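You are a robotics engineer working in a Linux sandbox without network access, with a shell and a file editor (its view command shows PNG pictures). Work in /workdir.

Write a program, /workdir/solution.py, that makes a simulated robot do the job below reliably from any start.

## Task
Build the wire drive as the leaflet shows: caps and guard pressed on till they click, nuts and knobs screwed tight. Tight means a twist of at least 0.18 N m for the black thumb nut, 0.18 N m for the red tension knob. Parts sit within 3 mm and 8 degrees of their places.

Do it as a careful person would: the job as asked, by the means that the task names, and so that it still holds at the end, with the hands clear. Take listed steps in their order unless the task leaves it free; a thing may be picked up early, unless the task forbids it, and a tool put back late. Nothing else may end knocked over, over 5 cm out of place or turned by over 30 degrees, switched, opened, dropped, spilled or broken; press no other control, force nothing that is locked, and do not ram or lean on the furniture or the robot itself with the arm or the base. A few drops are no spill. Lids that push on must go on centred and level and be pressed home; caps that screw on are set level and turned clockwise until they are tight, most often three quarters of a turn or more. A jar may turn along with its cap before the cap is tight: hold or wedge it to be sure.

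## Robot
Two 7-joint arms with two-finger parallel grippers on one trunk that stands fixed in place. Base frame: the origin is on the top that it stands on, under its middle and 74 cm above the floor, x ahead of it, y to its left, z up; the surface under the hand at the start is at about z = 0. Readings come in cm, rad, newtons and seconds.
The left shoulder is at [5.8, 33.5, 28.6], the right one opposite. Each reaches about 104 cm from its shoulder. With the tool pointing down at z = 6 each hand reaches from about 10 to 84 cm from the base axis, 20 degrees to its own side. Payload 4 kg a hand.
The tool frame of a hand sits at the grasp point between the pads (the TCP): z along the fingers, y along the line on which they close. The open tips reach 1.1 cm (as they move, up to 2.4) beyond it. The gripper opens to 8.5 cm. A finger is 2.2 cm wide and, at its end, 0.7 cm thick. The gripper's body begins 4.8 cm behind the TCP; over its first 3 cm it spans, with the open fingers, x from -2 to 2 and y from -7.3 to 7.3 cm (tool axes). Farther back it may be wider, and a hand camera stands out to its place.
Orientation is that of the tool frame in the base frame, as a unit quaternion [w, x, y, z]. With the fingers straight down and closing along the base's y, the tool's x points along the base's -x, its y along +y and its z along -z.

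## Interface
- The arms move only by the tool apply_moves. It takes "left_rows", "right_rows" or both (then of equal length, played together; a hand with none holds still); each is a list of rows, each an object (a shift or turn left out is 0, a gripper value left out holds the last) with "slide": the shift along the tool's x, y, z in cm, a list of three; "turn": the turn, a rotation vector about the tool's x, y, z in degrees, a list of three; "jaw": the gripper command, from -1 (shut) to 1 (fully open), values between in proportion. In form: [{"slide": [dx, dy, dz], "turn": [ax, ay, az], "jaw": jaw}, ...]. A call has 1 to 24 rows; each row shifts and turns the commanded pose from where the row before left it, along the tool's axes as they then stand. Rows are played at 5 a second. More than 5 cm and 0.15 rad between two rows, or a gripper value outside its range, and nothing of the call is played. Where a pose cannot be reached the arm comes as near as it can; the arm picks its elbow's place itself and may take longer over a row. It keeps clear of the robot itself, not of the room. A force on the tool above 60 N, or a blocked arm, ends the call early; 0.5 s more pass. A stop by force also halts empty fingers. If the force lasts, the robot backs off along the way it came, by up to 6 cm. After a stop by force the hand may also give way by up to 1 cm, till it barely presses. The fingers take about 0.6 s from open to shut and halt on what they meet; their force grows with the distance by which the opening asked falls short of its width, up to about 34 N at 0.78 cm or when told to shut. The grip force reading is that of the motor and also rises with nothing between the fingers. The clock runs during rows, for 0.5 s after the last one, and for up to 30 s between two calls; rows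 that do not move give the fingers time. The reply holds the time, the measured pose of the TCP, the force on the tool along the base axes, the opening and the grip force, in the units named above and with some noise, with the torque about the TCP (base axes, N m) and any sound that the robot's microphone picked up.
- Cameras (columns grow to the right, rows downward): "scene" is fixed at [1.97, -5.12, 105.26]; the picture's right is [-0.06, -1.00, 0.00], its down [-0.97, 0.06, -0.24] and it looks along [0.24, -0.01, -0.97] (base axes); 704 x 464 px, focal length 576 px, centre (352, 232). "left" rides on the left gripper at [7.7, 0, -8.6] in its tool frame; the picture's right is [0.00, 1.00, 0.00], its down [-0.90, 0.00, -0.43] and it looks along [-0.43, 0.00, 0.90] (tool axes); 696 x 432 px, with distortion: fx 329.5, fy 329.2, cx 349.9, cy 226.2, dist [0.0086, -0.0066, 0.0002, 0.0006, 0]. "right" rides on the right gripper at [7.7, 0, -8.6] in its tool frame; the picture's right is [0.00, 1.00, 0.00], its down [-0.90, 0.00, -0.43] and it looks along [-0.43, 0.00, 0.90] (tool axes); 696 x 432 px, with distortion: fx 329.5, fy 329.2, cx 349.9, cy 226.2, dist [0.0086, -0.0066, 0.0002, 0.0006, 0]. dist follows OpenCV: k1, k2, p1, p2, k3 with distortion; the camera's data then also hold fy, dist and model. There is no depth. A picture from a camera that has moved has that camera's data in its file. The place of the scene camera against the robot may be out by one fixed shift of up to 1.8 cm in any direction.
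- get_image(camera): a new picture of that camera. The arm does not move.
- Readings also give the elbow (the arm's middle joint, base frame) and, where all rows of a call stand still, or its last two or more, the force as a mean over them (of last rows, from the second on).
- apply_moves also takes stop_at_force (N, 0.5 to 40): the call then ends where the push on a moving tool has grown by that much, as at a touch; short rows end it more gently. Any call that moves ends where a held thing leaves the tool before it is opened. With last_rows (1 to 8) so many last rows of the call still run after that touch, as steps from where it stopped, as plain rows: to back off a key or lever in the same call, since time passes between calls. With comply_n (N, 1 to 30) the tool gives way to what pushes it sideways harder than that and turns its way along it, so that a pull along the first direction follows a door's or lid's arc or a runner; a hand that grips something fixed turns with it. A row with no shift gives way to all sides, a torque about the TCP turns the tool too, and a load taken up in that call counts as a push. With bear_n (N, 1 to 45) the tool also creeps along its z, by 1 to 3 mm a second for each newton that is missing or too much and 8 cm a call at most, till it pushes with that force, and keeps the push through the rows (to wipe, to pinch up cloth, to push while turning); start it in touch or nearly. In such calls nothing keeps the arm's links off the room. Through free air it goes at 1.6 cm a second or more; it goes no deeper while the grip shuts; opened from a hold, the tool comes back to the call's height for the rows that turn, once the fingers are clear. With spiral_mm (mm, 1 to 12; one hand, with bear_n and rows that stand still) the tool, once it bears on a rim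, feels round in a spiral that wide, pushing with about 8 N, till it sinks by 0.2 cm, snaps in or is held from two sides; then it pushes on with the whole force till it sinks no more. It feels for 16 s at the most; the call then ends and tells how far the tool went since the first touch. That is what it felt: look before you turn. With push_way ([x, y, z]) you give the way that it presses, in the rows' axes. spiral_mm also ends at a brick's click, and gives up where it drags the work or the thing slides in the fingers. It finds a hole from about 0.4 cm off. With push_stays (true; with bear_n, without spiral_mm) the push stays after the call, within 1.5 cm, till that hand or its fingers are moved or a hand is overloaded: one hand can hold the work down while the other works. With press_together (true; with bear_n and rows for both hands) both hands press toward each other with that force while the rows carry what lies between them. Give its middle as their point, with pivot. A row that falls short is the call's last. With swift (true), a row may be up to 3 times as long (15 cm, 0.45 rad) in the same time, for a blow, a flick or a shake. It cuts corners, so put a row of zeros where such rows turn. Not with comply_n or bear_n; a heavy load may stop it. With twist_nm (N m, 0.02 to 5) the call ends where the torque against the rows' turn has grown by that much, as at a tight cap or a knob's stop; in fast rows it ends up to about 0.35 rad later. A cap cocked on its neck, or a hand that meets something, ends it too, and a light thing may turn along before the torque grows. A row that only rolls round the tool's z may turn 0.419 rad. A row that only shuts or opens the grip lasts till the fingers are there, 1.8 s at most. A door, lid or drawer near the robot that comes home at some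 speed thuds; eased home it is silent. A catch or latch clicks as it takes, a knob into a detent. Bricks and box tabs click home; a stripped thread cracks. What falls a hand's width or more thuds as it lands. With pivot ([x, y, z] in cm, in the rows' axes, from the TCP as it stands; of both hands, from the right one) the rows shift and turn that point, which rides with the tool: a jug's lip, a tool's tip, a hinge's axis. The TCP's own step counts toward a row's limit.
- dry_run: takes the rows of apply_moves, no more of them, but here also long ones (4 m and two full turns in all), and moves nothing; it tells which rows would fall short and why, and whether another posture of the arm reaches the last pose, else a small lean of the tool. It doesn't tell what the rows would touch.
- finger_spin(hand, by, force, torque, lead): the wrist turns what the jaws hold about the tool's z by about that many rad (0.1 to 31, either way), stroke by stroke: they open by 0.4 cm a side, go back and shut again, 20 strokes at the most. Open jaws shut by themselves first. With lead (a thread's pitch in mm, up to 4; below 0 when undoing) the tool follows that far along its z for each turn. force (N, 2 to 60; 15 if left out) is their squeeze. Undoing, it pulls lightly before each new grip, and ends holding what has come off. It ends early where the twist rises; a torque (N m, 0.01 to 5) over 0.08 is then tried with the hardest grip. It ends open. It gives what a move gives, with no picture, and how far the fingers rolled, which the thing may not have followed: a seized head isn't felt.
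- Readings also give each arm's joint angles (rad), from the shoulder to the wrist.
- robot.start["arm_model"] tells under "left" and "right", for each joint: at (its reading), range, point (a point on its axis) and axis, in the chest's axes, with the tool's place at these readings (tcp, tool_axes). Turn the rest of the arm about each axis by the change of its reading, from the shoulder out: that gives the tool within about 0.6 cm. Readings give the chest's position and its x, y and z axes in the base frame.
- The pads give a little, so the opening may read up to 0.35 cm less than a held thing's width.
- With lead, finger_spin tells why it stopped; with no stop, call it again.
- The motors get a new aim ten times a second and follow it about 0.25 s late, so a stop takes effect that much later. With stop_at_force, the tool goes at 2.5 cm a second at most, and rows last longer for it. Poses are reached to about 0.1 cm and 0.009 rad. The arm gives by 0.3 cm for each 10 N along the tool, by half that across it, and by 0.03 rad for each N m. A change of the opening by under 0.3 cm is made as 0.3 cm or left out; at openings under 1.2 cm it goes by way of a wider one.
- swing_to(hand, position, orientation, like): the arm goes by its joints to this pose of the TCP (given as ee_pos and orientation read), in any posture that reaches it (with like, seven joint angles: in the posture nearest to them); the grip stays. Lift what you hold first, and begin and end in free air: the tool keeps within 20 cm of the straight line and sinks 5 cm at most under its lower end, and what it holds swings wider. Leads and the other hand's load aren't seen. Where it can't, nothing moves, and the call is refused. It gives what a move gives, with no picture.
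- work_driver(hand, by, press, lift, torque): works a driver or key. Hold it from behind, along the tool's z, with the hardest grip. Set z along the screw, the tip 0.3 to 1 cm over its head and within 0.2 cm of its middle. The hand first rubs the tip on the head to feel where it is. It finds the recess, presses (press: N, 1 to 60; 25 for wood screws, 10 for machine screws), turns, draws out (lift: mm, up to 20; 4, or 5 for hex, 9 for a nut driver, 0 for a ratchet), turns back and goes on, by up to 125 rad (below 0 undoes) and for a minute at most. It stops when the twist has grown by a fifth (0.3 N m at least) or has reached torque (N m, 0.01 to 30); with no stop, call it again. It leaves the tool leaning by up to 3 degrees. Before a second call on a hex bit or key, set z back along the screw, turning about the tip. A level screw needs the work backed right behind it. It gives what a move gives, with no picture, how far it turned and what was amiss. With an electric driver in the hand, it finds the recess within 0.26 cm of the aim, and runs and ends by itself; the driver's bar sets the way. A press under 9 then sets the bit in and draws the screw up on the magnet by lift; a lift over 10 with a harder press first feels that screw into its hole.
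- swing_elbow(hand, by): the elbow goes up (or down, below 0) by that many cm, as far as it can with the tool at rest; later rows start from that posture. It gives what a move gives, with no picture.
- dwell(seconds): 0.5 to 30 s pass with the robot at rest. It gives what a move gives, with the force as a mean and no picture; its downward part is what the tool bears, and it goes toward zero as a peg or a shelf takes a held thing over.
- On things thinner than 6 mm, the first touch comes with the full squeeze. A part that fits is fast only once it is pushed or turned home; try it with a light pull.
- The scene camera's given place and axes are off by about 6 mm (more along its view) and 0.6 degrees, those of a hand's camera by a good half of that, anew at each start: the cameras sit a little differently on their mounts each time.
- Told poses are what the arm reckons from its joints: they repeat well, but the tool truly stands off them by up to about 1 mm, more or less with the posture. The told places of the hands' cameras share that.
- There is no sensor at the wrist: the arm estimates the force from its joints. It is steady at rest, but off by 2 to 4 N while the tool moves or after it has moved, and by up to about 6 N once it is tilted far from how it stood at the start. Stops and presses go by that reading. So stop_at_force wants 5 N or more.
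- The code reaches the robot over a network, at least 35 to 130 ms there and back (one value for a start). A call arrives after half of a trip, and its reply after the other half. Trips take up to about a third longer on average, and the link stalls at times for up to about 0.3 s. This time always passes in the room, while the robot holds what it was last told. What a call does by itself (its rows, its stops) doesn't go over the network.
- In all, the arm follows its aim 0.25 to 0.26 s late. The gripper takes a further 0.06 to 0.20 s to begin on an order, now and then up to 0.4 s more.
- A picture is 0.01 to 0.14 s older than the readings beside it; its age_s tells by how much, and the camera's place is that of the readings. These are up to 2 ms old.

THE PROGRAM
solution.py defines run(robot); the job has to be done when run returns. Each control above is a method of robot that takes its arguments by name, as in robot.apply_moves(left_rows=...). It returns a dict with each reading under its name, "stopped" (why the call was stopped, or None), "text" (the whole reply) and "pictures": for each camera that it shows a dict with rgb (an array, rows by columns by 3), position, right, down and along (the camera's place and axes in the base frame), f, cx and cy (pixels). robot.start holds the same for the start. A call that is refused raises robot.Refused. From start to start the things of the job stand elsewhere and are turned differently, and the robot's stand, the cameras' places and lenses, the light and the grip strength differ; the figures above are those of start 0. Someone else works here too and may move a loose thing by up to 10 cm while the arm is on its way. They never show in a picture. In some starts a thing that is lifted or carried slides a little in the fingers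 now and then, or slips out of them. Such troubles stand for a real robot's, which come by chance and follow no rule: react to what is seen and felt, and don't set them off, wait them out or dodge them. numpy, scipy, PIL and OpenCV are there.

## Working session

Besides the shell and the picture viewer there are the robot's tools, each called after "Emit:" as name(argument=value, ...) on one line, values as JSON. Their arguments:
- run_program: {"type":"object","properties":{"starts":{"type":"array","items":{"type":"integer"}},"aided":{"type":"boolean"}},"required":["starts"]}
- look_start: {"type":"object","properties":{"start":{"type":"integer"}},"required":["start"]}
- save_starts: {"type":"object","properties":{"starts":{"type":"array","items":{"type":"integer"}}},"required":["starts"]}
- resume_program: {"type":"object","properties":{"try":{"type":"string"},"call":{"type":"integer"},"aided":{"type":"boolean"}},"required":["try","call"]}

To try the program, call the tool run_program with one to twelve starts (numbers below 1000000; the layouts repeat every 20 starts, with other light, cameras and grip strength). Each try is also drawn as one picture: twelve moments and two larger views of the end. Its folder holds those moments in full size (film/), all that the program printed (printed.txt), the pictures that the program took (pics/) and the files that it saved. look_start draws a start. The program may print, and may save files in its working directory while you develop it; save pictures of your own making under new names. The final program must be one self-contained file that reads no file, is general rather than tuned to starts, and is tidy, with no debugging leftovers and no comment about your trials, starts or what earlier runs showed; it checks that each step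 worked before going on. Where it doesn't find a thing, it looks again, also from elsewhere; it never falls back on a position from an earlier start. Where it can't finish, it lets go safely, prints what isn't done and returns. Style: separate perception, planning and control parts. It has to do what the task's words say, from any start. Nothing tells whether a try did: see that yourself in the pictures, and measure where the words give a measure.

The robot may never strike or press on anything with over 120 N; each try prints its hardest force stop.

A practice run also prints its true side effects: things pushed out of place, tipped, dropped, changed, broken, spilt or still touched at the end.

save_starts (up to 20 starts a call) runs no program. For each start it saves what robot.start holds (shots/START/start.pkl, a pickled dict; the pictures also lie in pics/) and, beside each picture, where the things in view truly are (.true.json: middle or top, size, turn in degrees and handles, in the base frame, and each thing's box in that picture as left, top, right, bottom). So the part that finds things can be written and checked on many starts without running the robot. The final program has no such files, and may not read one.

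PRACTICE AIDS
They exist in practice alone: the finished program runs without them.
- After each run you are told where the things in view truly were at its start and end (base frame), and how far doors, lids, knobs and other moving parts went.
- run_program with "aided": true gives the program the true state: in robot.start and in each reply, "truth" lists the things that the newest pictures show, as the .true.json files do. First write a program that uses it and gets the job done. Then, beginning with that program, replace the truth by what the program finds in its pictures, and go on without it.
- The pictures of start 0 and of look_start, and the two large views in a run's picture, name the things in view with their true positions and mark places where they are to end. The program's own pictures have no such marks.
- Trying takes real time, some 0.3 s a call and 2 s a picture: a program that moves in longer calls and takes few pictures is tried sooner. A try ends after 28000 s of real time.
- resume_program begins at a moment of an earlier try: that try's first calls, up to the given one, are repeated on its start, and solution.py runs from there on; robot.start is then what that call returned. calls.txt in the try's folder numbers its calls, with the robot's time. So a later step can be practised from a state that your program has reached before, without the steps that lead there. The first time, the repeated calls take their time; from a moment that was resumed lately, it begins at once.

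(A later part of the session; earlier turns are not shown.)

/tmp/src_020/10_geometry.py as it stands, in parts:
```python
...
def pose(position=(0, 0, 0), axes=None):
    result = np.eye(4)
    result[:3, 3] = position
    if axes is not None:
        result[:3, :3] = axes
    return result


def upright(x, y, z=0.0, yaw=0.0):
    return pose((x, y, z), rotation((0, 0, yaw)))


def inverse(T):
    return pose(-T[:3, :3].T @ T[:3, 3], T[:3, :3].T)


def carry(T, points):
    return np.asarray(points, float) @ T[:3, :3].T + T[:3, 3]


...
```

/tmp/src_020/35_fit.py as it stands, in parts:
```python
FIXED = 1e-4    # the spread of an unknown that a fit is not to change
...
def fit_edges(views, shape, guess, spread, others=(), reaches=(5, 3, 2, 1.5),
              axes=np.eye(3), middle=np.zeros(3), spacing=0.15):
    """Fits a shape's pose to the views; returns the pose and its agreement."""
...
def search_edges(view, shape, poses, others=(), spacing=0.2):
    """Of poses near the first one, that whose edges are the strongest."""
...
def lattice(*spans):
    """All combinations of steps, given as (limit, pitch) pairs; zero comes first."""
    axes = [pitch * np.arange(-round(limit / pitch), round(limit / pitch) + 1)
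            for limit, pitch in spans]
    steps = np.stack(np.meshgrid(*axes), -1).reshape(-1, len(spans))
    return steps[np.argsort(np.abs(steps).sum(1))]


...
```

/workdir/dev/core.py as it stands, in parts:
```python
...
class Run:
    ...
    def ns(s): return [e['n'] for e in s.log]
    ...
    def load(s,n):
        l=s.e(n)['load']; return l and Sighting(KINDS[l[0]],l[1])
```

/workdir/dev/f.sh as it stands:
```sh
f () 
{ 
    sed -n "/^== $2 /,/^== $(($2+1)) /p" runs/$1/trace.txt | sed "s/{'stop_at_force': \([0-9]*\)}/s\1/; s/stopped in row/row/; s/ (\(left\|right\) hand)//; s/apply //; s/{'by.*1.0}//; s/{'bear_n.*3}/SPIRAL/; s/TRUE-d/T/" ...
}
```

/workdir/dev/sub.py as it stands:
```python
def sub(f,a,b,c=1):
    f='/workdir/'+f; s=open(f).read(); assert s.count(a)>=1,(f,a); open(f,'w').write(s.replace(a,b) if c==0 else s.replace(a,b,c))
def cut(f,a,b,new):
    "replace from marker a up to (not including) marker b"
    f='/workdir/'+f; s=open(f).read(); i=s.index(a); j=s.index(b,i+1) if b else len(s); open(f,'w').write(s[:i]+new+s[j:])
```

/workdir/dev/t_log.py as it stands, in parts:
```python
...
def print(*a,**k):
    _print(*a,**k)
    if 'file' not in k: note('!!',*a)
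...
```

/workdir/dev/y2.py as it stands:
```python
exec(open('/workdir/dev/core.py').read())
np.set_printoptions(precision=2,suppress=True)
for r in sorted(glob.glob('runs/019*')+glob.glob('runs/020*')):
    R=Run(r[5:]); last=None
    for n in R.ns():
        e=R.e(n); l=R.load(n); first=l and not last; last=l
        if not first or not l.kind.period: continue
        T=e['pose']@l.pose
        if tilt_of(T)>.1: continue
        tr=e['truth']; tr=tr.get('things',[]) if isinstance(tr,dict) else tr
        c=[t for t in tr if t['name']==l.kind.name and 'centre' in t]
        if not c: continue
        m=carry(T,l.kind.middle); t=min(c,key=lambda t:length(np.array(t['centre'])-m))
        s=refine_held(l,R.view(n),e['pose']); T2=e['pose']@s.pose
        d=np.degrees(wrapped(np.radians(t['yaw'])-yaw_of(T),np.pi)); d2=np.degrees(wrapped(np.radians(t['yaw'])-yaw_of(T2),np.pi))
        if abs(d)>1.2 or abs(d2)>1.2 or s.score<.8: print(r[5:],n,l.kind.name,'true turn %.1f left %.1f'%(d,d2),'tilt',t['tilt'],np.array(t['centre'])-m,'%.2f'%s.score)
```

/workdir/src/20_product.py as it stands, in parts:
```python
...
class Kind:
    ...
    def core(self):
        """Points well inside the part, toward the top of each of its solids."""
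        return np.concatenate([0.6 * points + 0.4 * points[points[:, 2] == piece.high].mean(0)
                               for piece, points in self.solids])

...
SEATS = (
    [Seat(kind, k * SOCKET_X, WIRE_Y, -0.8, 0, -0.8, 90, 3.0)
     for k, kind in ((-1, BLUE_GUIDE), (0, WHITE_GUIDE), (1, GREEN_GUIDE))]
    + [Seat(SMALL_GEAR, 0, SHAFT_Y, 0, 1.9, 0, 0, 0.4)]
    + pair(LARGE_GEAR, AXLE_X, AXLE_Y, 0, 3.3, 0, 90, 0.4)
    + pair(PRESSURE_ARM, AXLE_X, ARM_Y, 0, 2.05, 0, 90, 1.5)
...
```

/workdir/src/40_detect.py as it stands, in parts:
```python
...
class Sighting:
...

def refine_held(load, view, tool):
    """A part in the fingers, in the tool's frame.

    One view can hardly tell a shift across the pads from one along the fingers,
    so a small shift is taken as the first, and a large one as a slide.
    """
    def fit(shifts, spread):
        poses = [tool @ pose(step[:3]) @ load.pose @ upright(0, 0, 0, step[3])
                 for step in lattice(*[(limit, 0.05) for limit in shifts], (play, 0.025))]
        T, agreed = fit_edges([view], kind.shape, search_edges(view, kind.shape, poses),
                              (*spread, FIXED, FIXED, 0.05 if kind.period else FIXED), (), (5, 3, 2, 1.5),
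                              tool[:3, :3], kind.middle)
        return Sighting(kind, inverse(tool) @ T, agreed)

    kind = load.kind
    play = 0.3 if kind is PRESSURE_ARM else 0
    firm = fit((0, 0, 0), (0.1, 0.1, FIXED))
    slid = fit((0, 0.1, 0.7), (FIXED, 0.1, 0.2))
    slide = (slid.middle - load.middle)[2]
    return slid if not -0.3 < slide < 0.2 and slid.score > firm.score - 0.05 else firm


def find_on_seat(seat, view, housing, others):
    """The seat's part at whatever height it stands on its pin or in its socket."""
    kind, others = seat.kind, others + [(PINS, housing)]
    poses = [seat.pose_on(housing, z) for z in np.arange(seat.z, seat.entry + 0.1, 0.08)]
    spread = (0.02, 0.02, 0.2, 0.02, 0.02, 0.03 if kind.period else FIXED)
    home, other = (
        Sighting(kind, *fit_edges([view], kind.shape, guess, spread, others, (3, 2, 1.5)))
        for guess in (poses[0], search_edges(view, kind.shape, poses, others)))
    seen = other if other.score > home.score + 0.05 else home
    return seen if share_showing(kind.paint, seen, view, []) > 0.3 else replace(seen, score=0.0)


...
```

```bash
cd /workdir; export OMP_NUM_THREADS=1 OPENBLAS_NUM_THREADS=1; python3 - <<'E'
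exec(open('/workdir/dev/sub.py').read())
f='src/40_detect.py'
cut(f,'def refine_held(','def find_on_seat','''def refine_held(load, view, tool):
    """A part in the fingers, in the tool's frame.

    One view can hardly tell a shift across the pads from one along the fingers,
    so a small shift is taken as the first, and a large one as a slide. A part
    that is held by a round stretch may also have turned about that.
    """
    def fit(limits, spread):
        steps = lattice(*[(limit, 0.05) for limit in limits], (play, 0.025))
        poses = [tool @ pose(step[:3]) @ load.pose @ upright(0, 0, 0, step[3]) for step in steps]
        T, agreed = fit_edges([view], kind.shape, search_edges(view, kind.shape, poses),
                              (*spread, FIXED, FIXED, 0.05 if play else FIXED), (), (5, 3, 2, 1.5),
                              tool[:3, :3], kind.middle)
        return Sighting(kind, inverse(tool) @ T, agreed)

    kind = load.kind
    play = 0.3 if kind.period and not kind.holds[0].across else 0
    firm = fit((0, 0, 0), (0.1, 0.1, FIXED))
    slid = fit((0, 0.1, 0.7), (FIXED, 0.1, 0.2))
    slide = (slid.middle - load.middle)[2]
    return slid if not -0.3 < slide < 0.2 and slid.score > firm.score - 0.05 else firm


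''')
E
python3 dev/y2.py; cat dev/x13.py; python3 dev/x13.py 020 | tail -30
```

```text
019_start0 122 pressure arm true turn 4.0 left -0.3 tilt 0 [-0.02  0.06  0.07] 0.98
019_start10 133 pressure arm true turn 4.3 left 0.5 tilt 0 [0.06 0.04 0.04] 0.92
019_start2 53 green wire guide true turn -0.1 left -0.1 tilt 1 [-0.06  0.06 -0.02] 0.79
019_start8 41 white wire guide true turn -0.1 left -0.1 tilt 0 [ 0.04 -0.13 -0.16] 0.76
020_start11 124 pressure arm true turn 2.0 left -0.5 tilt 0 [-0.03 -0.05  0.05] 0.93
020_start15 121 pressure arm true turn -4.8 left 0.3 tilt 0 [ 0.01 -0.    0.02] 0.94
020_start15 150 pressure arm true turn -6.1 left 0.4 tilt 0 [ 0.03 -0.03  0.06] 0.80
020_start19 132 pressure arm true turn -4.0 left -0.1 tilt 0 [ 0.04 -0.09  0.  ] 0.89
020_start26 52 green wire guide true turn 0.1 left 0.1 tilt 1 [ 0.11 -0.03  0.05] 0.79
exec(open('/workdir/dev/core.py').read())
import collections
np.set_printoptions(precision=2,suppress=True)
D=collections.defaultdict(list)
for r in sorted(glob.glob('runs/%s*'%sys.argv[1])):
    R=Run(r[5:]); last=None
    for n in R.ns():
        e=R.e(n); l=R.load(n); first=l and not last; last=l
        if not first: continue
        s=refine_held(l,R.view(n),e['pose']); d=s.middle-l.middle; D[l.kind.name].append((*d,s.score))
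        if abs(d[2])>.01 or s.score<.55 or abs(d[0])>.12: print(r[9:],n,l.kind.name,d,'%.2f'%s.score,'lean %.0f'%np.degrees(np.arccos(-e['pose'][2,2])))
for k,v in D.items():
    a=np.array(v); print(k,len(v),'min',a.min(0),'med',np.median(a,0),'max',a.max(0))
start15 52 green wire guide [-0.16 -0.07  0.  ] 1.00 lean 1
start15 109 large gear [-0.04 -0.05 -0.  ] 0.47 lean 0
start16 274 axle cap [-0.13 -0.02 -0.  ] 0.84 lean 0
start16 361 red tension knob [-0.    0.04 -0.  ] 0.55 lean 44
start17 109 large gear [0.08 0.02 0.  ] 0.55 lean 0
start17 132 pressure arm [ 0.   -0.07  0.22] 0.91 lean 30
start17 153 grooved feed roll [-0.21  0.06  0.  ] 0.82 lean 0
start17 165 grooved feed roll [0.13 0.03 0.  ] 0.71 lean 0
start18 101 large gear [-0.02  0.08 -0.  ] 0.54 lean 0
start19 107 large gear [-0.06 -0.05 -0.  ] 0.51 lean 0
start25 66 small gear [-0.05 -0.03 -0.  ] 0.55 lean 25
start25 146 pressure arm [0.13 0.02 0.  ] 0.91 lean 0
start25 321 black thumb nut [-0.13 -0.03 -0.  ] 0.88 lean 0
start26 52 green wire guide [-0.13 -0.06  0.  ] 0.79 lean 1
start26 219 gear guard [-0.   -0.23 -0.35] 0.92 lean 35
start28 166 grooved feed roll [-0.14  0.11  0.  ] 0.91 lean 11
start28 347 black thumb nut [ 0.    0.11 -0.48] 0.50 lean 42
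start28 407 red tension knob [-0.2  0.  -0. ] 0.58 lean 59
blue wire guide 13 min [-0.11 -0.07 -0.    0.82] med [-0.02  0.03  0.    0.98] max [0.05 0.07 0.   1.  ]
white wire guide 18 min [-0.11 -0.14 -0.    0.84] med [-0.03  0.01 -0.    0.91] max [0.06 0.1  0.35 1.  ]
green wire guide 15 min [-0.16 -0.07 -0.    0.79] med [-0.06  0.03  0.    0.91] max [0.09 0.12 0.53 1.  ]
small gear 19 min [-0.1  -0.1  -0.    0.55] med [-0.    0.01 -0.    0.68] max [0.11 0.08 0.   0.73]
large gear 30 min [-0.1  -0.08 -0.    0.47] med [-0.02  0.   -0.    0.62] max [0.08 0.08 0.   0.69]
pressure arm 32 min [-0.15 -0.1  -0.    0.8 ] med [-0.01 -0.02 -0.    0.92] max [0.13 0.09 0.22 1.  ]
grooved feed roll 26 min [-0.21 -0.11  0.    0.65] med [0.   0.01 0.   0.82] max [0.14 0.12 0.28 0.94]
pressure roll 26 min [-0.14 -0.17 -0.    0.65] med [-0.04 -0.01 -0.    0.89] max [0.09 0.11 0.33 0.94]
gear guard 13 min [-0.11 -0.23 -0.35  0.83] med [-0.   -0.03 -0.    0.92] max [ 0.06  0.07 -0.    0.98]
axle cap 27 min [-0.19 -0.2  -0.    0.83] med [-0.03 -0.02 -0.    0.94] max [0.1  0.11 0.   1.  ]
black thumb nut 25 min [-0.13 -0.13 -0.48  0.5 ] med [-0.03  0.   -0.    0.84] max [0.1  0.11 0.58 0.93]
red tension knob 51 min [-0.2  -0.11 -0.    0.54] med [-0.01 -0.01  0.    0.69] max [0.1  0.09 0.   0.86]
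```

```bash
cd /workdir; for r in runs/019* runs/020*; do awk -v r=${r#runs/} '/^== /{seat=$2} /spiral_mm/{if(seat>=15){getline n; print r,seat,$0,n}}' $r/trace.txt; done | sed "s/{'bear_n.*3}/SPIRAL/; s/apply //; s/F \[[^]]*\]//" | cut -c1-260 | head -30; echo; for r in runs/019* runs/020*; do grep -h spiral_mm $r/trace.txt; done | sed 's/.*F \[[^]]*\]//; s/[0-9.]\+/N/g' | sort | uniq -c; . dev/f.sh; f 020_start17 15 40
```

```text
019_start10 17  #348 1002s r 3 SPIRAL [34.67 -0.04 11.56] h79 w2.44       part at [-6.6   3.15  2.28]
019_start10 17  #350 1020s r 3 SPIRAL [34.65 -0.04 11.54] h77 w2.44       part at [-6.61  3.2   2.26]
019_start10 17  #352 1038s r 3 SPIRAL [34.6  -0.04 11.51] h77 w2.44       part at [-6.73  3.14  2.25]
019_start10 17  #354 1057s r 3 SPIRAL [34.59  0.02 11.5 ] h78 w2.44       part at [-6.65  3.12  2.22]
019_start10 17  #356 1075s r 3 SPIRAL [34.51  0.07 11.49] h75 w2.44       part at [-6.67  3.13  2.21]
019_start10 17  #375 1119s r 3 SPIRAL [34.66  0.19 11.75] h82 w2.44       part at [-6.49  3.22  1.99]
019_start10 17  #377 1137s r 3 SPIRAL [34.68  0.26 11.74] h83 w2.44       part at [-6.47  3.19  1.98]
019_start10 17  #379 1146s r 3 SPIRAL [34.56  0.26 11.74] h84 w2.44  stopped in row 3 (right hand): it sank and bears again, or is held from two sides     part at [-6.46  3.14  1.98]
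019_start10 17  #381 1164s r 3 SPIRAL [34.82  0.24 11.74] h83 w2.44       part at [-6.4   3.21  1.98]
019_start10 17  #383 1172s r 3 SPIRAL [34.65  0.17 11.75] h84 w2.44  stopped in row 3 (right hand): it sank and bears again, or is held from two sides     part at [-6.39  3.14  1.99]
019_start10 17  #388 1192s r 3 SPIRAL [34.68  0.1  11.71] h79 w2.44       part at [-6.41  3.2   1.91]
019_start10 17  #390 1210s r 3 SPIRAL [34.52  0.16 11.73] h80 w2.44       part at [-6.53  3.16  1.94]
019_start10 17  #392 1229s r 3 SPIRAL [34.6   0.22 11.71] h81 w2.44       part at [-6.55  3.19  1.92]
019_start10 17  #394 1247s r 3 SPIRAL [34.64  0.14 11.7 ] h82 w2.44       part at [-6.44  3.26  1.91]
019_start3 15  #376 808s l 3 SPIRAL [31.13 -2.39 11.54] h-0 w2.43  stopped in row 3 (left hand): it sank and bears again, or is held from two sides     part at [-3.58 -0.72  2.96]
019_start4 16  #335 850s l 3 SPIRAL [31.17 -9.57 11.45] h2 w2.53       part at [ 3.55 -0.65  2.97]
019_start7 16  #293 713s l 3 SPIRAL [31.09 -9.47 11.6 ] h0 w2.50  stopped in row 3 (left hand): it sank and bears again, or is held from two sides     part at [ 3.6  -0.7   3.01]
019_start8 16  #305 750s l 3 SPIRAL [30.84 -4.58 11.93] h0 w2.43  stopped in row 3 (left hand): it sank and bears again, or is held from two sides     part at [ 3.59 -0.47  3.28]
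019_start8 16  #307 768s l 3 SPIRAL [30.84 -4.57 11.9 ] h-3 w2.43       part at [ 3.59 -0.48  3.25]
019_start8 16  #309 787s l 3 SPIRAL [30.84 -4.53 11.88] h-6 w2.43       part at [ 3.62 -0.49  3.23]
019_start8 16  #311 805s l 3 SPIRAL [30.8  -4.49 11.87] h-7 w2.43       part at [ 3.62 -0.5   3.22]
019_start8 16  #313 814s l 3 SPIRAL [30.78 -4.5  11.86] h-7 w2.43  stopped in row 3 (left hand): it sank and bears again, or is held from two sides     part at [ 3.63 -0.49  3.22]
020_start12 16  #313 748s l 3 SPIRAL [30.99 10.46 11.53] h-0 w2.48  stopped in row 3 (left hand): it sank and bears again, or is held from two sides     part at [ 3.54 -0.72  2.94]
020_start13 16  #267 673s l 3 SPIRAL [ 30.91 -19.62  11.57] h1 w2.48       part at [ 3.57 -0.63  2.98]
020_start16 15  #310 572s l 3 SPIRAL [25.89  2.54 11.53] h0 w2.44  stopped in row 3 (left hand): it sank and bears again, or is held from two sides     part at [-3.56 -0.65  2.96]
020_start25 15  #285 528s r 3 SPIRAL [ 31.12 -12.4   11.51] h0 w2.53       part at [-3.62 -0.68  2.94]
020_start25 16  #324 791s r 3 SPIRAL [ 31.11 -19.57  11.58] h-0 w2.43  stopped in row 3 (right hand): it sank and bears again, or is held from two sides     part at [ 3.62 -0.68  2.98]

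     25  
     32  stopped in row N (left hand): it sank and bears again, or is held from two sides
     17  stopped in row N (right hand): it sank and bears again, or is held from two sides
== 15 black thumb nut cpu 28
  grip ('black thumb nut [45.9   0.61  1.5 ] 0.68', 'left', 'direct', 'open 4.1', 'lean 0')
 #281 517s r 11  [ 43.93 -46.06  33.92] h0 w4.00 F [0.7, 0.1, 1.0] 
 #282 521s l 15  [45.93  0.56 10.63] h-45 w4.22 F [-0.3, 1.8, 1.6] 
 #283 picture left
  seen black thumb nut [45.93  0.6   1.5 ] 0.97 [ 0.03 -0.01  0.  ] T [ 0.07  0.   -0.  ] tilt 0
 #284 524s l 13 s8 [45.92  0.58  4.09] h-45 w4.22 F [1.3, 1.1, 1.8] 
 #285 526s l 1  [45.92  0.55  4.13] h-45 w2.44 F [1.2, 1.7, 0.8] 
- insert
 #286 529s l 13  [ 30.97 -12.45  12.59] h-0 w2.44 F [0.3, 1.4, 0.9] 
 #287 picture left
  held [-0.05 -0.02 -0.  ] [0. 0. 0.] 0.88 T [ 0.2  -0.06  0.04] tilt 0
  housing [-0.1   0.03 -0.02] 0.09
 #288 530s l 1  [ 30.9  -12.4   12.13] h0 w2.44 F [-0.8, 1.3, 0.8] 
 #289 532s l 5 s6 [ 30.89 -12.38  11.51] h0 w2.44 F [-2.0, 2.4, 5.4] 
    part at [-3.6  -0.65  2.96]
- screw
 #290 595s finge l   [ 30.97 -12.33  11.31] h90 w3.59 F [-0.1, 0.1, -0.7] fingers rolled: 17.279
 #291 666s finge l   [ 31.01 -12.33  11.14] h99 w3.59 F [-1.4, 1.9, -1.2] fingers rolled: 15.533
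 #292 705s finge l   [ 30.92 -12.4   11.05] h-146 w3.59 F [-0.8, 0.6, 0.3] fingers rolled: 5.166 stopped: the twist at the wrist rose to the
 #293 706s l 2  [ 30.92 -12.36  16.09] h-146 w3.59 F [-1.0, 1.3, 0.0] 
 #294 picture left
  housing [ 0.06 -0.02 -0.05] -0.01
  onseat [0.01 0.   0.06] tilt 0.7 0.77 T [ 0.08  0.01 -0.01] tilt 0
== 16 black thumb nut cpu 29
```

```bash
cd /workdir; for r in runs/019* runs/020*; do grep -h "finge" $r/trace.txt; done | sed 's/.*F \[[^]]*\]//; s/[0-9.]\+/N/g' | sort | uniq -c;  grep -h "too hard" runs/0{19,20}*/trace.txt | cut -c1-300; ls runs/020_start17; head -50 runs/020_start17/calls.txt | cut -c1-200 | tail -12
```

```text
    124  fingers rolled: N
      1  fingers rolled: N stopped: it turns too hard, or the strokes slip, at about N N m
      1  fingers rolled: N stopped: the jaws are shut, and hold nothing
     61  fingers rolled: N stopped: the twist at the wrist rose to the torque asked for
      2 !! axle cap: the fingers did not close on the part
      1 !! black thumb nut: the fingers did not close on the part
      3 !! black thumb nut: the part slipped out of the fingers
      1 !! blue wire guide: the fingers did not close on the part
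      1 !! green wire guide: the part slipped out of the fingers
      2 !! grooved feed roll: the fingers did not close on the part
      1 !! large gear: the fingers did not close on the part
      1 !! large gear: the part slipped out of the fingers
      2 !! pressure arm: the fingers did not close on the part
      2 !! pressure arm: the part slipped out of the fingers
      3 !! pressure roll: the part slipped out of the fingers
      1 !! red tension knob: the fingers met something on their way down
      1 !! red tension knob: the part slipped out of the fingers
      2 !! small gear: the part slipped out of the fingers
 #288 702s finge r  {'by': 20, 'force': 15, 'torque': 0.3, 'lead': 1.0} [ 30.96 -12.41  10.91] h-161 w3.76 F [0.2, 1.9, 0.1] fingers rolled: 5.585 stopped: it turns too hard, or the strokes slip, at about 0.27 N m
!! black thumb nut: screwing was stopped (it turns too hard, or the strokes slip, at about 0.27 N m)
calls.txt
film
film.png
pics
pics.pkl
printed.txt
solution.py
start.pkl
trace.txt
39 81.4 s apply_moves
40 84.8 s apply_moves
41 84.8 s get_image
42 86.0 s apply_moves
43 88.5 s apply_moves
44 89.5 s apply_moves
45 90.7 s apply_moves
46 92.4 s apply_moves
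47 92.5 s get_image
48 96.1 s apply_moves
49 97.3 s apply_moves
50 102.7 s apply_moves
```

```bash
cd /workdir; . dev/f.sh; f 020_start17 16 40; f 019_start8 16 45 | tail -32; for r in runs/019* runs/020*; do awk -v r=${r#runs/} '/^== /{seat=$2} /part at/{p=$0} /^- screw/{print r,seat,p}' $r/trace.txt; done | awk '{printf "%s:%s %s %s %s %s| ", substr($1,10),$2,$5,$6,$7,$8} END{print ""}' | tr -d '[]' | fold -w 200
```

```text
== 16 black thumb nut cpu 29
  grip ('black thumb nut [12.6   9.28  1.5 ] 0.60', 'right', 'direct', 'open 4.1', 'lean 0')
 #295 711s l 22  [43.7  46.11 33.93] h0 w3.59 F [-0.5, -0.4, 0.5] 
 #296 712s l 1  [43.98 45.99 33.97] h0 w3.59 F [-0.8, 0.9, -0.9] 
 #297 717s r 19  [12.67  9.4  10.64] h75 w4.00 F [0.1, -0.5, 1.2] 
 #298 picture right
  seen black thumb nut [12.67  9.18  1.5 ] 0.95 [ 0.07 -0.1   0.  ] T [ 18.33 -21.58   6.8 ] tilt 0
 #299 720s r 13 s8 [12.75  9.2   4.15] h75 w4.00 F [0.2, -0.4, 0.0] 
 #300 721s r 1  [12.83  9.26  4.16] h75 w2.48 F [0.0, -0.1, 0.2] 
- insert
 #301 726s r 21  [ 31.14 -19.54  12.69] h0 w2.48 F [1.1, 0.5, 1.4] 
 #302 picture right
  held [-0.04  0.02 -0.  ] [-0.  0. -0.] 0.93 T [ 0.01  7.16 -1.73] tilt 0
  housing [0.08 0.01 0.04] 0.06
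 #303 727s r 1  [ 31.18 -19.56  12.14] h0 w2.48 F [-0.1, 0.6, 0.3] 
 #304 729s r 5 s6 [ 31.19 -19.59  11.72] h0 w2.48 F [-1.3, 0.1, 0.5] row 5: FORCE
    part at [ 3.61 -0.6   3.15]
- screw
 #305 795s finge r   [ 32.04 -20.    11.37] h140 w3.63 F [1.0, -0.3, 1.6] fingers rolled: 16.406
 #306 868s finge r   [ 31.97 -19.92  11.41] h140 w3.74 F [-0.1, 0.1, 0.3] fingers rolled: 15.708
 #307 927s finge r   [ 31.98 -20.16  11.49] h140 w3.59 F [0.7, 0.0, -0.4] fingers rolled: 12.566
 #308 986s finge r   [ 31.7  -20.14  11.68] h141 w3.59 F [0.9, 0.3, 1.3] fingers rolled: 12.566
 #309 1046s finge r   [ 31.43 -20.44  11.95] h140 w3.66 F [0.8, 0.9, 0.5] fingers rolled: 12.566
 #310 1048s finge r   [ 31.41 -20.42  12.25] h140 w0.00 F [0.1, 0.2, 0.5] fingers rolled: 0.0 stopped: the jaws are shut, and hold nothing
!! black thumb nut: screwing was stopped (the jaws are shut, and hold nothing)
- recover
 #311 1049s r 2  [ 31.3  -20.21  18.87] h140 w0.00 F [0.4, -0.2, -0.1] 
 #312 1055s r 24  [ 30.31 -18.75  22.07] h-53 w0.00 F [0.0, 0.7, 0.5] 
 #313 1055s r 1  [ 30.31 -18.78  22.06] h-54 w0.00 F [0.0, 0.7, 0.4] 
 #314 picture right
 #315 1059s r 13  [ 29.65 -21.24  25.94] h26 w0.00 F [1.3, -0.7, 1.3] 
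 #316 picture right
 #317 1062s r 13  [ 31.98 -22.35  22.03] h106 w0.00 F [0.2, 0.4, 1.1] 
 #318 picture right
 #319 1067s r 17  [ 30.97 -19.62  16.64] h0 w3.29 F [0.3, 0.3, 1.1] 
 #320 picture right
  housing [-0.06 -0.04  0.14] -0.13
  onseat [-0.   -0.01  0.27] tilt 0.9 0.30 T [ 0.05  7.19 -0.4 ] tilt 0
 #321 1070s r 11  [ 43.98 -45.93  34.06] h0 w3.29 F [0.5, 1.6, 0.0] 
 #322 1073s l 7  [26.11 29.97 34.04] h0 w3.59 F [-0.9, 0.4, -0.5] 
    part at [-49.03   4.52  -4.38]
 #294 724s l 1  [35.88 48.46  3.91] h117 w3.93 F [1.0, -0.4, 0.6] 
 #295 725s l 2  [35.1  49.97 11.48] h117 w3.93 F [0.7, -0.5, -1.4] 
  grip ('black thumb nut [36.07 48.08  1.5 ] 1.00', 'left', 'direct', 'open 4.1', 'lean 0')
 #296 728s l 15  [36.08 48.03 10.67] h26 w4.23 F [-0.8, -1.3, 1.3] 
 #297 picture left
  seen black thumb nut [35.96 48.12  1.5 ] 0.95 [-0.11  0.04  0.  ] T [ -4.96 -45.52   6.8 ] tilt 0
 #298 732s l 13 s8 [35.86 48.14  4.2 ] h26 w4.23 F [0.7, -0.9, 1.2] 
 #299 733s l 1  [35.85 48.14  4.21] h26 w2.43 F [0.6, -0.8, 1.3] 
- insert
 #300 738s l 24  [31.33  2.55 15.22] h3 w2.43 F [1.7, 1.7, -1.1] 
 #301 740s l 5  [30.65 -4.57 12.65] h-0 w2.43 F [0.3, -0.1, 1.4] 
 #302 picture left
  held [0.24 0.01 0.  ] [ 0.01 -0.02  0.  ] 0.80 T [ 0.02  7.17 -1.64] tilt 0
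  housing [ 0.02 -0.03  0.07] 0.01
 #303 741s l 1  [30.58 -4.62 12.22] h-0 w2.43 F [0.9, -1.0, 1.3] 
 #304 742s l 5 s6 [30.58 -4.61 12.23] h-0 w2.43 F [0.7, -1.0, 1.2] row 3: FORCE
    part at [ 3.62 -0.71  3.58]
 #305 750s l 3 SPIRAL [30.84 -4.58 11.93] h0 w2.43 F [0.2, -0.9, 0.9] row 3: it sank and bears again, or is held from two sides
    part at [ 3.59 -0.47  3.28]
 #306 751s l 3 s6 [30.83 -4.58 11.93] h0 w2.43 F [0.0, -0.9, 1.2] row 3: FORCE
    part at [ 3.59 -0.48  3.28]
 #307 768s l 3 SPIRAL [30.84 -4.57 11.9 ] h-3 w2.43 F [-8.4, -8.9, 7.2] 
    part at [ 3.59 -0.48  3.25]
 #308 770s l 3 s6 [30.84 -4.57 11.9 ] h-3 w2.43 F [-0.6, -1.7, 1.1] row 3: FORCE
    part at [ 3.59 -0.49  3.25]
 #309 787s l 3 SPIRAL [30.84 -4.53 11.88] h-6 w2.43 F [-6.5, -10.9, 5.5] 
    part at [ 3.62 -0.49  3.23]
 #310 788s l 3 s6 [30.84 -4.54 11.88] h-6 w2.43 F [-0.2, -2.2, 0.1] row 3: FORCE
    part at [ 3.62 -0.49  3.23]
 #311 805s l 3 SPIRAL [30.8  -4.49 11.87] h-7 w2.43 F [5.4, -9.5, 1.8] 
    part at [ 3.62 -0.5   3.22]
0:15 -3.59 -0.62 3.01 | 0:16  3.58 -0.63 2.98| 0:17 -6.34 3.08 1.8 | 0:18 6.26 3.14 1.86 | 10:15 -3.57 -0.59 2.97 | 10:16  3.62 -0.62 3.16| 10:17 -6.47 3.26 1.9 | 10:18 6.34 3.17 1.8 | 2:15 -3.6 -0.62
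 3.18 | 2:16  3.54 -0.58 3.09| 2:17 -6.29 3.22 1.79 | 2:18 6.32 3.23 1.76 | 2:18 6.32 3.23 1.76 | 3:15 -3.58 -0.72 2.96 | 3:16  3.61 -0.68 2.95| 3:17 -6.3 3.16 1.75 | 3:18 6.49 3.2 1.46 | 4:15 -3.62 -
0.63 2.96 | 4:16  3.55 -0.65 2.97| 4:17 -6.24 3.15 1.88 | 4:18 6.32 3.16 1.83 | 7:15 -3.6 -0.7 3. | 7:16  3.6 -0.7 3.01| 7:17 -6.3 3.15 1.77 | 7:18 6.32 3.17 1.66 | 8:15 -3.61 -0.59 3.2 | 9:15 -3.67 -
0.64 3. | 9:16  3.58 -0.7 3.08| 9:17 -6.33 3.12 1.74 | 9:18 6.34 3.21 1.77 | 9:18 6.34 3.21 1.77 | 11:15 -3.6 -0.67 2.99 | 11:16  3.64 -0.66 2.99| 11:17 -6.28 3.13 1.73 | 11:18 6.42 3.17 1.78 | 12:15 
-3.57 -0.69 3.02 | 12:16  3.54 -0.72 2.94| 12:17 -6.34 3.16 1.79 | 12:18 6.31 3.12 1.81 | 13:15 -3.67 -0.66 2.97 | 13:16  3.57 -0.63 2.98| 13:17 -6.32 3.16 1.74 | 13:18 6.37 3.14 1.77 | 16:15 -3.56 -0
.65 2.96 | 16:16  3.57 -0.66 3.01| 17:15 -3.6 -0.65 2.96 | 17:16  3.61 -0.6 3.15| 18:15 -3.54 -0.66 3.04 | 18:16  3.62 -0.75 2.85| 18:17 -6.29 3.17 1.77 | 18:18 6.32 3.21 1.76 | 25:15 -3.62 -0.68 2.94
 | 25:15 -3.62 -0.68 2.94 | 25:16  3.62 -0.68 2.98| 25:17 -6.3 3.12 1.79 | 25:18 6.3 3.09 1.82 | 26:15 -3.62 -0.71 2.98 | 26:16  3.6 -0.61 3.14| 26:17 -6.25 3.06 1.72 | 28:15 -3.59 -0.66 2.98 | 28:16 
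 3.61 -0.65 3.14| 28:17 -6.33 3.15 1.8 | 28:18 6.31 3.17 1.79 | 
```

```bash
cd /workdir; cat dev/x7.py; python3 dev/x7.py 020; cat > dev/z2.py <<'E'
exec(open('/workdir/dev/core.py').read())
# true seat positions in housing frame, from last truth of each run
import collections
D=collections.defaultdict(list)
for r in sorted(glob.glob('runs/019*')+glob.glob('runs/020*')):
    R=Run(r[5:])
    for n in R.ns()[::-1]:
        e=R.e(n); tr=e['truth']; tr=tr.get('things',[]) if isinstance(tr,dict) else tr
        H=[t for t in tr if 'housing' in t['name'] and 'centre' in t]
        if not H or e['fitted']<16: continue
        if r.endswith('start0'): print(H[0])
        Hs=e['housing']
        for t in tr:
            if 'centre' not in t: continue
            p=carry(inverse(Hs),np.array(t['centre']))
            for i,s in enumerate(SEATS[:e['fitted']]):
                if s.kind.name==t['name'] and np.hypot(p[0]-s.x,p[1]-s.y)<.6: D[i].append((p[0]-s.x,p[1]-s.y))
        D['H'].append(carry(inverse(Hs),np.array(H[0]['centre']))[:2])
        break
for i in D: a=np.array(D[i]); print(i,len(a),a.mean(0),a.std(0))
E
python3 dev/z2.py
```

```text
import re,glob,collections
D=collections.defaultdict(list)
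for r in sorted(glob.glob('/workdir/runs/%s*'%__import__('sys').argv[1])):
    L=open(r+'/trace.txt').read().split('\n'); seat=None; cur=None
    for i,l in enumerate(L):
        if l.startswith('=='): seat=' '.join(l.split()[2:-2])
        if l.startswith('- insert'): cur=[]; D[seat].append(cur)
        if l.startswith(('- shift','- recover','- press','- screw','==')): cur=None
        if cur is not None and l.startswith('    part at'):
            z=float(l.strip(' partat[]').split()[-1]); p=L[i-1]
            cur.append(('s' if 'spiral' in p else 'F' if 'FORCE' in p else 'n')+'%.2f'%z)
for k,v in D.items(): print(k,len(v),' | '.join(' '.join(c) for c in v))
blue wire guide 12 F-0.84 | F-0.79 | F-0.76 | F-0.77 | F-0.82 | F-0.87 | F-0.85 | F-0.88 | F-0.83 | F-0.84 | F-0.86 | F-0.82
white wire guide 12 n-0.84 | F-0.80 | F-0.81 | F-0.79 | F-0.81 | n-0.82 | n-0.87 | F-0.12 s-0.92 | F-0.78 | F-0.86 | F-0.90 | F-0.82
green wire guide 12 F-0.86 | F-0.79 | F-0.73 | F-0.80 | F-0.82 | F-0.83 | F-0.28 n-0.90 | F-0.82 | F-0.80 | F-0.25 s-0.88 | F-0.85 | F-0.46
small gear 13 F0.04 | F0.00 | F0.03 | F0.02 | F-0.01 | F0.00 | F-0.04 |  | F-0.00 | F-0.00 | F0.00 | F-0.02 | F-0.01
large gear 24 F-0.02 | F-0.01 | F-0.02 | F0.02 | F-0.03 | F0.09 | F0.04 | F0.00 | F0.04 | F0.03 | F-0.03 | F-0.00 | F0.01 | F-0.12 | n-0.05 | F0.01 | F-0.06 | n0.03 | F-0.11 | F0.03 | n-0.10 | F-0.06 | F-0.02 | F-0.04
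pressure arm 27 F-0.00 | F-0.05 | F-0.04 | F-0.04 | F-0.00 | F-0.06 | F-0.06 | n-0.04 | F2.64 s1.82 F1.79 s1.51 F1.51 s1.48 F1.48 s-0.04 |  |  |  | n-4.68 | F-0.03 | F-0.03 | F-0.02 | F-0.04 | F-0.10 | n-0.07 | n-0.05 | F2.52 s1.91 F1.91 s-0.15 | F0.00 | F0.02 | F0.00 | F0.05 | F-0.04 | F-0.07
grooved feed roll 20 n1.85 | n1.86 | n1.90 | n1.84 | n1.83 | n2.03 | n1.86 | n1.94 | n2.02 | n2.00 | n1.85 | n1.91 | n2.04 | n2.11 | n1.83 | n1.87 | n2.07 | n1.96 | n1.94 | n1.89
pressure roll 21 n1.90 | n1.77 | n1.96 | n1.94 | n2.00 | n1.95 |  | n1.99 |  | n1.92 | n1.97 | n1.89 | n1.89 | n1.88 | n1.94 | n1.99 | n2.00 | F3.17 s2.77 F2.34 s1.89 | n2.03 | n1.97 | n2.09
gear guard 9 n1.74 | n1.62 | n1.73 | n1.69 | n1.79 | n1.72 | n1.69 | n1.60 | n1.81
axle cap 18 n2.50 | F2.54 | F2.56 | F2.58 | n2.53 | F2.55 | n2.53 | F2.51 | F2.55 | F2.54 | F2.57 | F2.55 | F2.57 | F2.56 | F2.55 | F2.56 | F2.57 | F2.52
black thumb nut 21 F2.99 |  | F2.99 | F3.02 | F3.19 s2.94 | F2.97 | F3.24 s2.98 | F3.20 s2.96 | F3.01 | n2.96 | F3.15 | n3.04 | F2.85 | F3.19 s2.94 |  | F3.19 s2.98 | F2.98 | F3.14 | F2.98 |  | F3.14
red tension knob 13 F1.73 | F1.78 | F1.79 | F1.81 | F1.74 | F1.77 | F1.77 | F1.76 | F1.79 | F1.82 | F1.72 | F1.80 | F1.79
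```

```bash
cd /workdir; cat > dev/z2.py <<'E'
exec(open('/workdir/dev/core.py').read())
# true seat positions in housing frame, from last truth of each run
import collections
D=collections.defaultdict(list)
for r in sorted(glob.glob('runs/019*')+glob.glob('runs/020*')):
    R=Run(r[5:]); P=collections.defaultdict(list)
    for n in R.ns()[::-1]:
        e=R.e(n); tr=e['truth']; tr=tr.get('things',[]) if isinstance(tr,dict) else tr
        if e['fitted']<16: continue
        Hs=e['housing']
        for t in tr:
            if 'centre' not in t: continue
            p=carry(inverse(Hs),np.array(t['centre']))
            for i,s in enumerate(SEATS[:e['fitted']]):
                if s.kind.name==t['name'] and np.hypot(p[0]-s.x,p[1]-s.y)<.6: P[i].append((p[0]-s.x,p[1]-s.y))
    for i in P: D[i].append(np.mean(P[i],0))
for i in sorted(D): a=np.array(D[i]); print(i,SEATS[i].kind.name,len(a),a.mean(0),a.std(0))
# felt positions
import re
F=collections.defaultdict(list)
for r in sorted(glob.glob('runs/019*')+glob.glob('runs/020*')):
    L=open(r+'/trace.txt').read().split('\n'); seat=None
    for i,l in enumerate(L):
        if l.startswith('=='): seat=int(l.split()[1])
        if l.startswith('    part at') and not L[i+1].startswith(' #') or l.startswith('    part at') and 'spiral' not in L[i+1] and 'stop_at' not in L[i+1]:
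            p=np.array(l.split('[')[1].strip(' ]').split(),float); s=SEATS[seat]
            if np.hypot(p[0]-s.x,p[1]-s.y)<.3 and abs(p[2]-s.lowest)<.12: F[seat].append((p[0]-s.x,p[1]-s.y))
for i in sorted(F): a=np.array(F[i]); print('felt',i,SEATS[i].kind.name,len(a),a.mean(0),a.std(0))
E
python3 dev/z2.py
```

```text
0 blue wire guide 17 [ 0.017 -0.011] [0.08 0.09]
1 white wire guide 17 [ 0.011 -0.07 ] [0.072 0.071]
2 green wire guide 17 [0.    0.005] [0.09  0.078]
3 small gear 17 [0.017 0.009] [0.072 0.065]
4 large gear 17 [ 0.007 -0.013] [0.082 0.068]
5 large gear 17 [ 0.02  -0.014] [0.068 0.056]
6 pressure arm 17 [-0.004  0.037] [0.089 0.062]
7 pressure arm 17 [-0.004  0.033] [0.069 0.054]
8 grooved feed roll 17 [ 0.012 -0.024] [0.08  0.063]
9 grooved feed roll 17 [ 0.023 -0.008] [0.066 0.058]
10 pressure roll 17 [0.002 0.043] [0.078 0.065]
11 pressure roll 17 [0.018 0.042] [0.071 0.075]
12 gear guard 17 [0.024 0.003] [0.066 0.048]
13 axle cap 10 [0.003 0.039] [0.078 0.06 ]
14 axle cap 8 [-0.007  0.044] [0.08  0.064]
15 black thumb nut 10 [ 0.026 -0.006] [0.048 0.061]
16 black thumb nut 8 [ 0.009 -0.002] [0.081 0.051]
17 red tension knob 7 [-0.018 -0.036] [0.112 0.073]
felt 0 blue wire guide 22 [-0.013  0.008] [0.03  0.043]
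felt 1 white wire guide 21 [-0.016  0.012] [0.033 0.036]
felt 2 green wire guide 21 [-0.013  0.003] [0.029 0.045]
felt 3 small gear 22 [-0.004 -0.007] [0.027 0.031]
felt 4 large gear 22 [-0.007  0.003] [0.025 0.027]
felt 5 large gear 21 [-0.016 -0.001] [0.045 0.027]
felt 6 pressure arm 21 [0.002 0.011] [0.031 0.042]
felt 7 pressure arm 19 [0.013 0.012] [0.031 0.04 ]
felt 8 grooved feed roll 16 [-0.01 -0.  ] [0.023 0.029]
felt 9 grooved feed roll 17 [-0.006  0.013] [0.03  0.025]
felt 10 pressure roll 19 [0.001 0.002] [0.042 0.045]
felt 11 pressure roll 16 [0.014 0.021] [0.032 0.033]
felt 12 gear guard 13 [0.005 0.005] [0.032 0.022]
felt 13 axle cap 17 [-0.019  0.029] [0.046 0.027]
felt 14 axle cap 17 [-0.001  0.024] [0.038 0.025]
felt 15 black thumb nut 15 [ 0.    -0.062] [0.035 0.034]
felt 16 black thumb nut 11 [-0.018 -0.063] [0.031 0.038]
felt 17 red tension knob 13 [-0.001 -0.014] [0.03  0.039]
felt 18 red tension knob 12 [0.028 0.01 ] [0.037 0.038]
```

```bash
cd /workdir; cat dev/t_reach.py; tail -25 runs/023_start0/printed.txt | cut -c1-200; for r in runs/020*; do echo $r $(grep -c '^!! [a-z]' $r/trace.txt) $(tail -1 $r/printed.txt | cut -c1-100); done
```

```text
import pickle,time
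def run(robot):
    b=Builder(robot); log=[]; rng=np.random.default_rng(1)
    b.bench.housing=upright(31.6,-6,4.4,-np.pi/2)
    move_together(b.hands,[tool_pose((44,46*h.arm.side,34),0) for h in b.hands])
    b.hand=h=b.hands[1]; R=np.radians
    goals=[tool_pose((36.4,-34.2,13.5),R(83),R(45)),tool_pose((45.2,-31.2,12),R(94),R(44)),tool_pose((33.4,-13.5,13.6),R(-65),R(35)),tool_pose((20.3,-47.1,11.4),R(-59),R(-15)),tool_pose((16.9,-17.2,14.5),R(44),R(-35))]
    home=h.reading("joint angles"); goals=[T for T in goals if h.arm.reaches(T)]
    while len(goals)<130:
        T=tool_pose((rng.uniform(14,55),rng.uniform(-55,-8),rng.uniform(14,18)),rng.uniform(-np.pi,np.pi),R(rng.uniform(-40,60)))
        if h.arm.reaches(T) and (abs(h.arm.roll(T))>2.6 or length(h.arm.to_wrist(T))<26.3 or rng.random()<.1) and gap(T,8.5,b.bench.fixtures)>.9 and T[0,3]-31*T[0,2]>8: goals.append(T)
    for T in goals:
        aim=h.aim; way=h.route(transit(b.bench,h.arm,h.aim,T,8.5)); q0=h.reading('joint angles')
        way=way[::-1][::int(np.ceil(len(way)/20))][::-1]
        rows=[]
        for A,B_ in zip([aim]+way,way):
            s=inverse(A)@B_; rows.append(dict(slide=s[:3,3].tolist(),turn=np.degrees(rotation_vector(s[:3,:3])).tolist()))
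        d={'text':''}
        try: b.go(T); ok=1
        except Trouble as t: ok=str(t)
        miss=inverse(T)@h.pose
        log.append(dict(T=T,way=way,q0=q0,dry=d['text'],ok=ok,pose=h.pose,q=h.reading('joint angles'),elbow=h.reading('elbow'),text=b.link.readings['text']))
        pickle.dump((log,{k:v for k,v in robot.start.items() if k!='pictures'}),open('log.pkl','wb'))
        if ok!=1 or h.is_flipped:
            h.swing(tool_pose((44,-46,34),0),home); print(b.link.readings["text"][:0],np.round(np.degrees(h.reading("joint angles"))))
        if 0:
            try: b.park()
            except Trouble: print('no park')
 [-19.  12.   0.  86.   0.  81.  19.]
 [-22.  12.  -4.  86.   1.  81.  18.]
runs/020_start11 4 The wire drive is built.
runs/020_start12 0 The wire drive is built.
runs/020_start13 1 The wire drive is built.
runs/020_start14 6 Not finished, because the pressure roll could not be fitted. Still to fit: pressure roll, gear guard
runs/020_start15 5 Not finished, because the pressure arm could not be fitted. Still to fit: pressure arm, pressure arm
runs/020_start16 6 Not finished, because the red tension knob could not be fitted. Still to fit: red tension knob, red
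runs/020_start17 7 Not finished, because the black thumb nut could not be fitted. Still to fit: black thumb nut, red te
runs/020_start18 2 The wire drive is built.
runs/020_start19 5 Not finished, because the pressure arm could not be fitted. Still to fit: pressure arm, grooved feed
runs/020_start25 3 The wire drive is built.
runs/020_start26 9 Not finished, because the red tension knob could not be fitted. Still to fit: red tension knob.
runs/020_start28 6 The wire drive is built.
```

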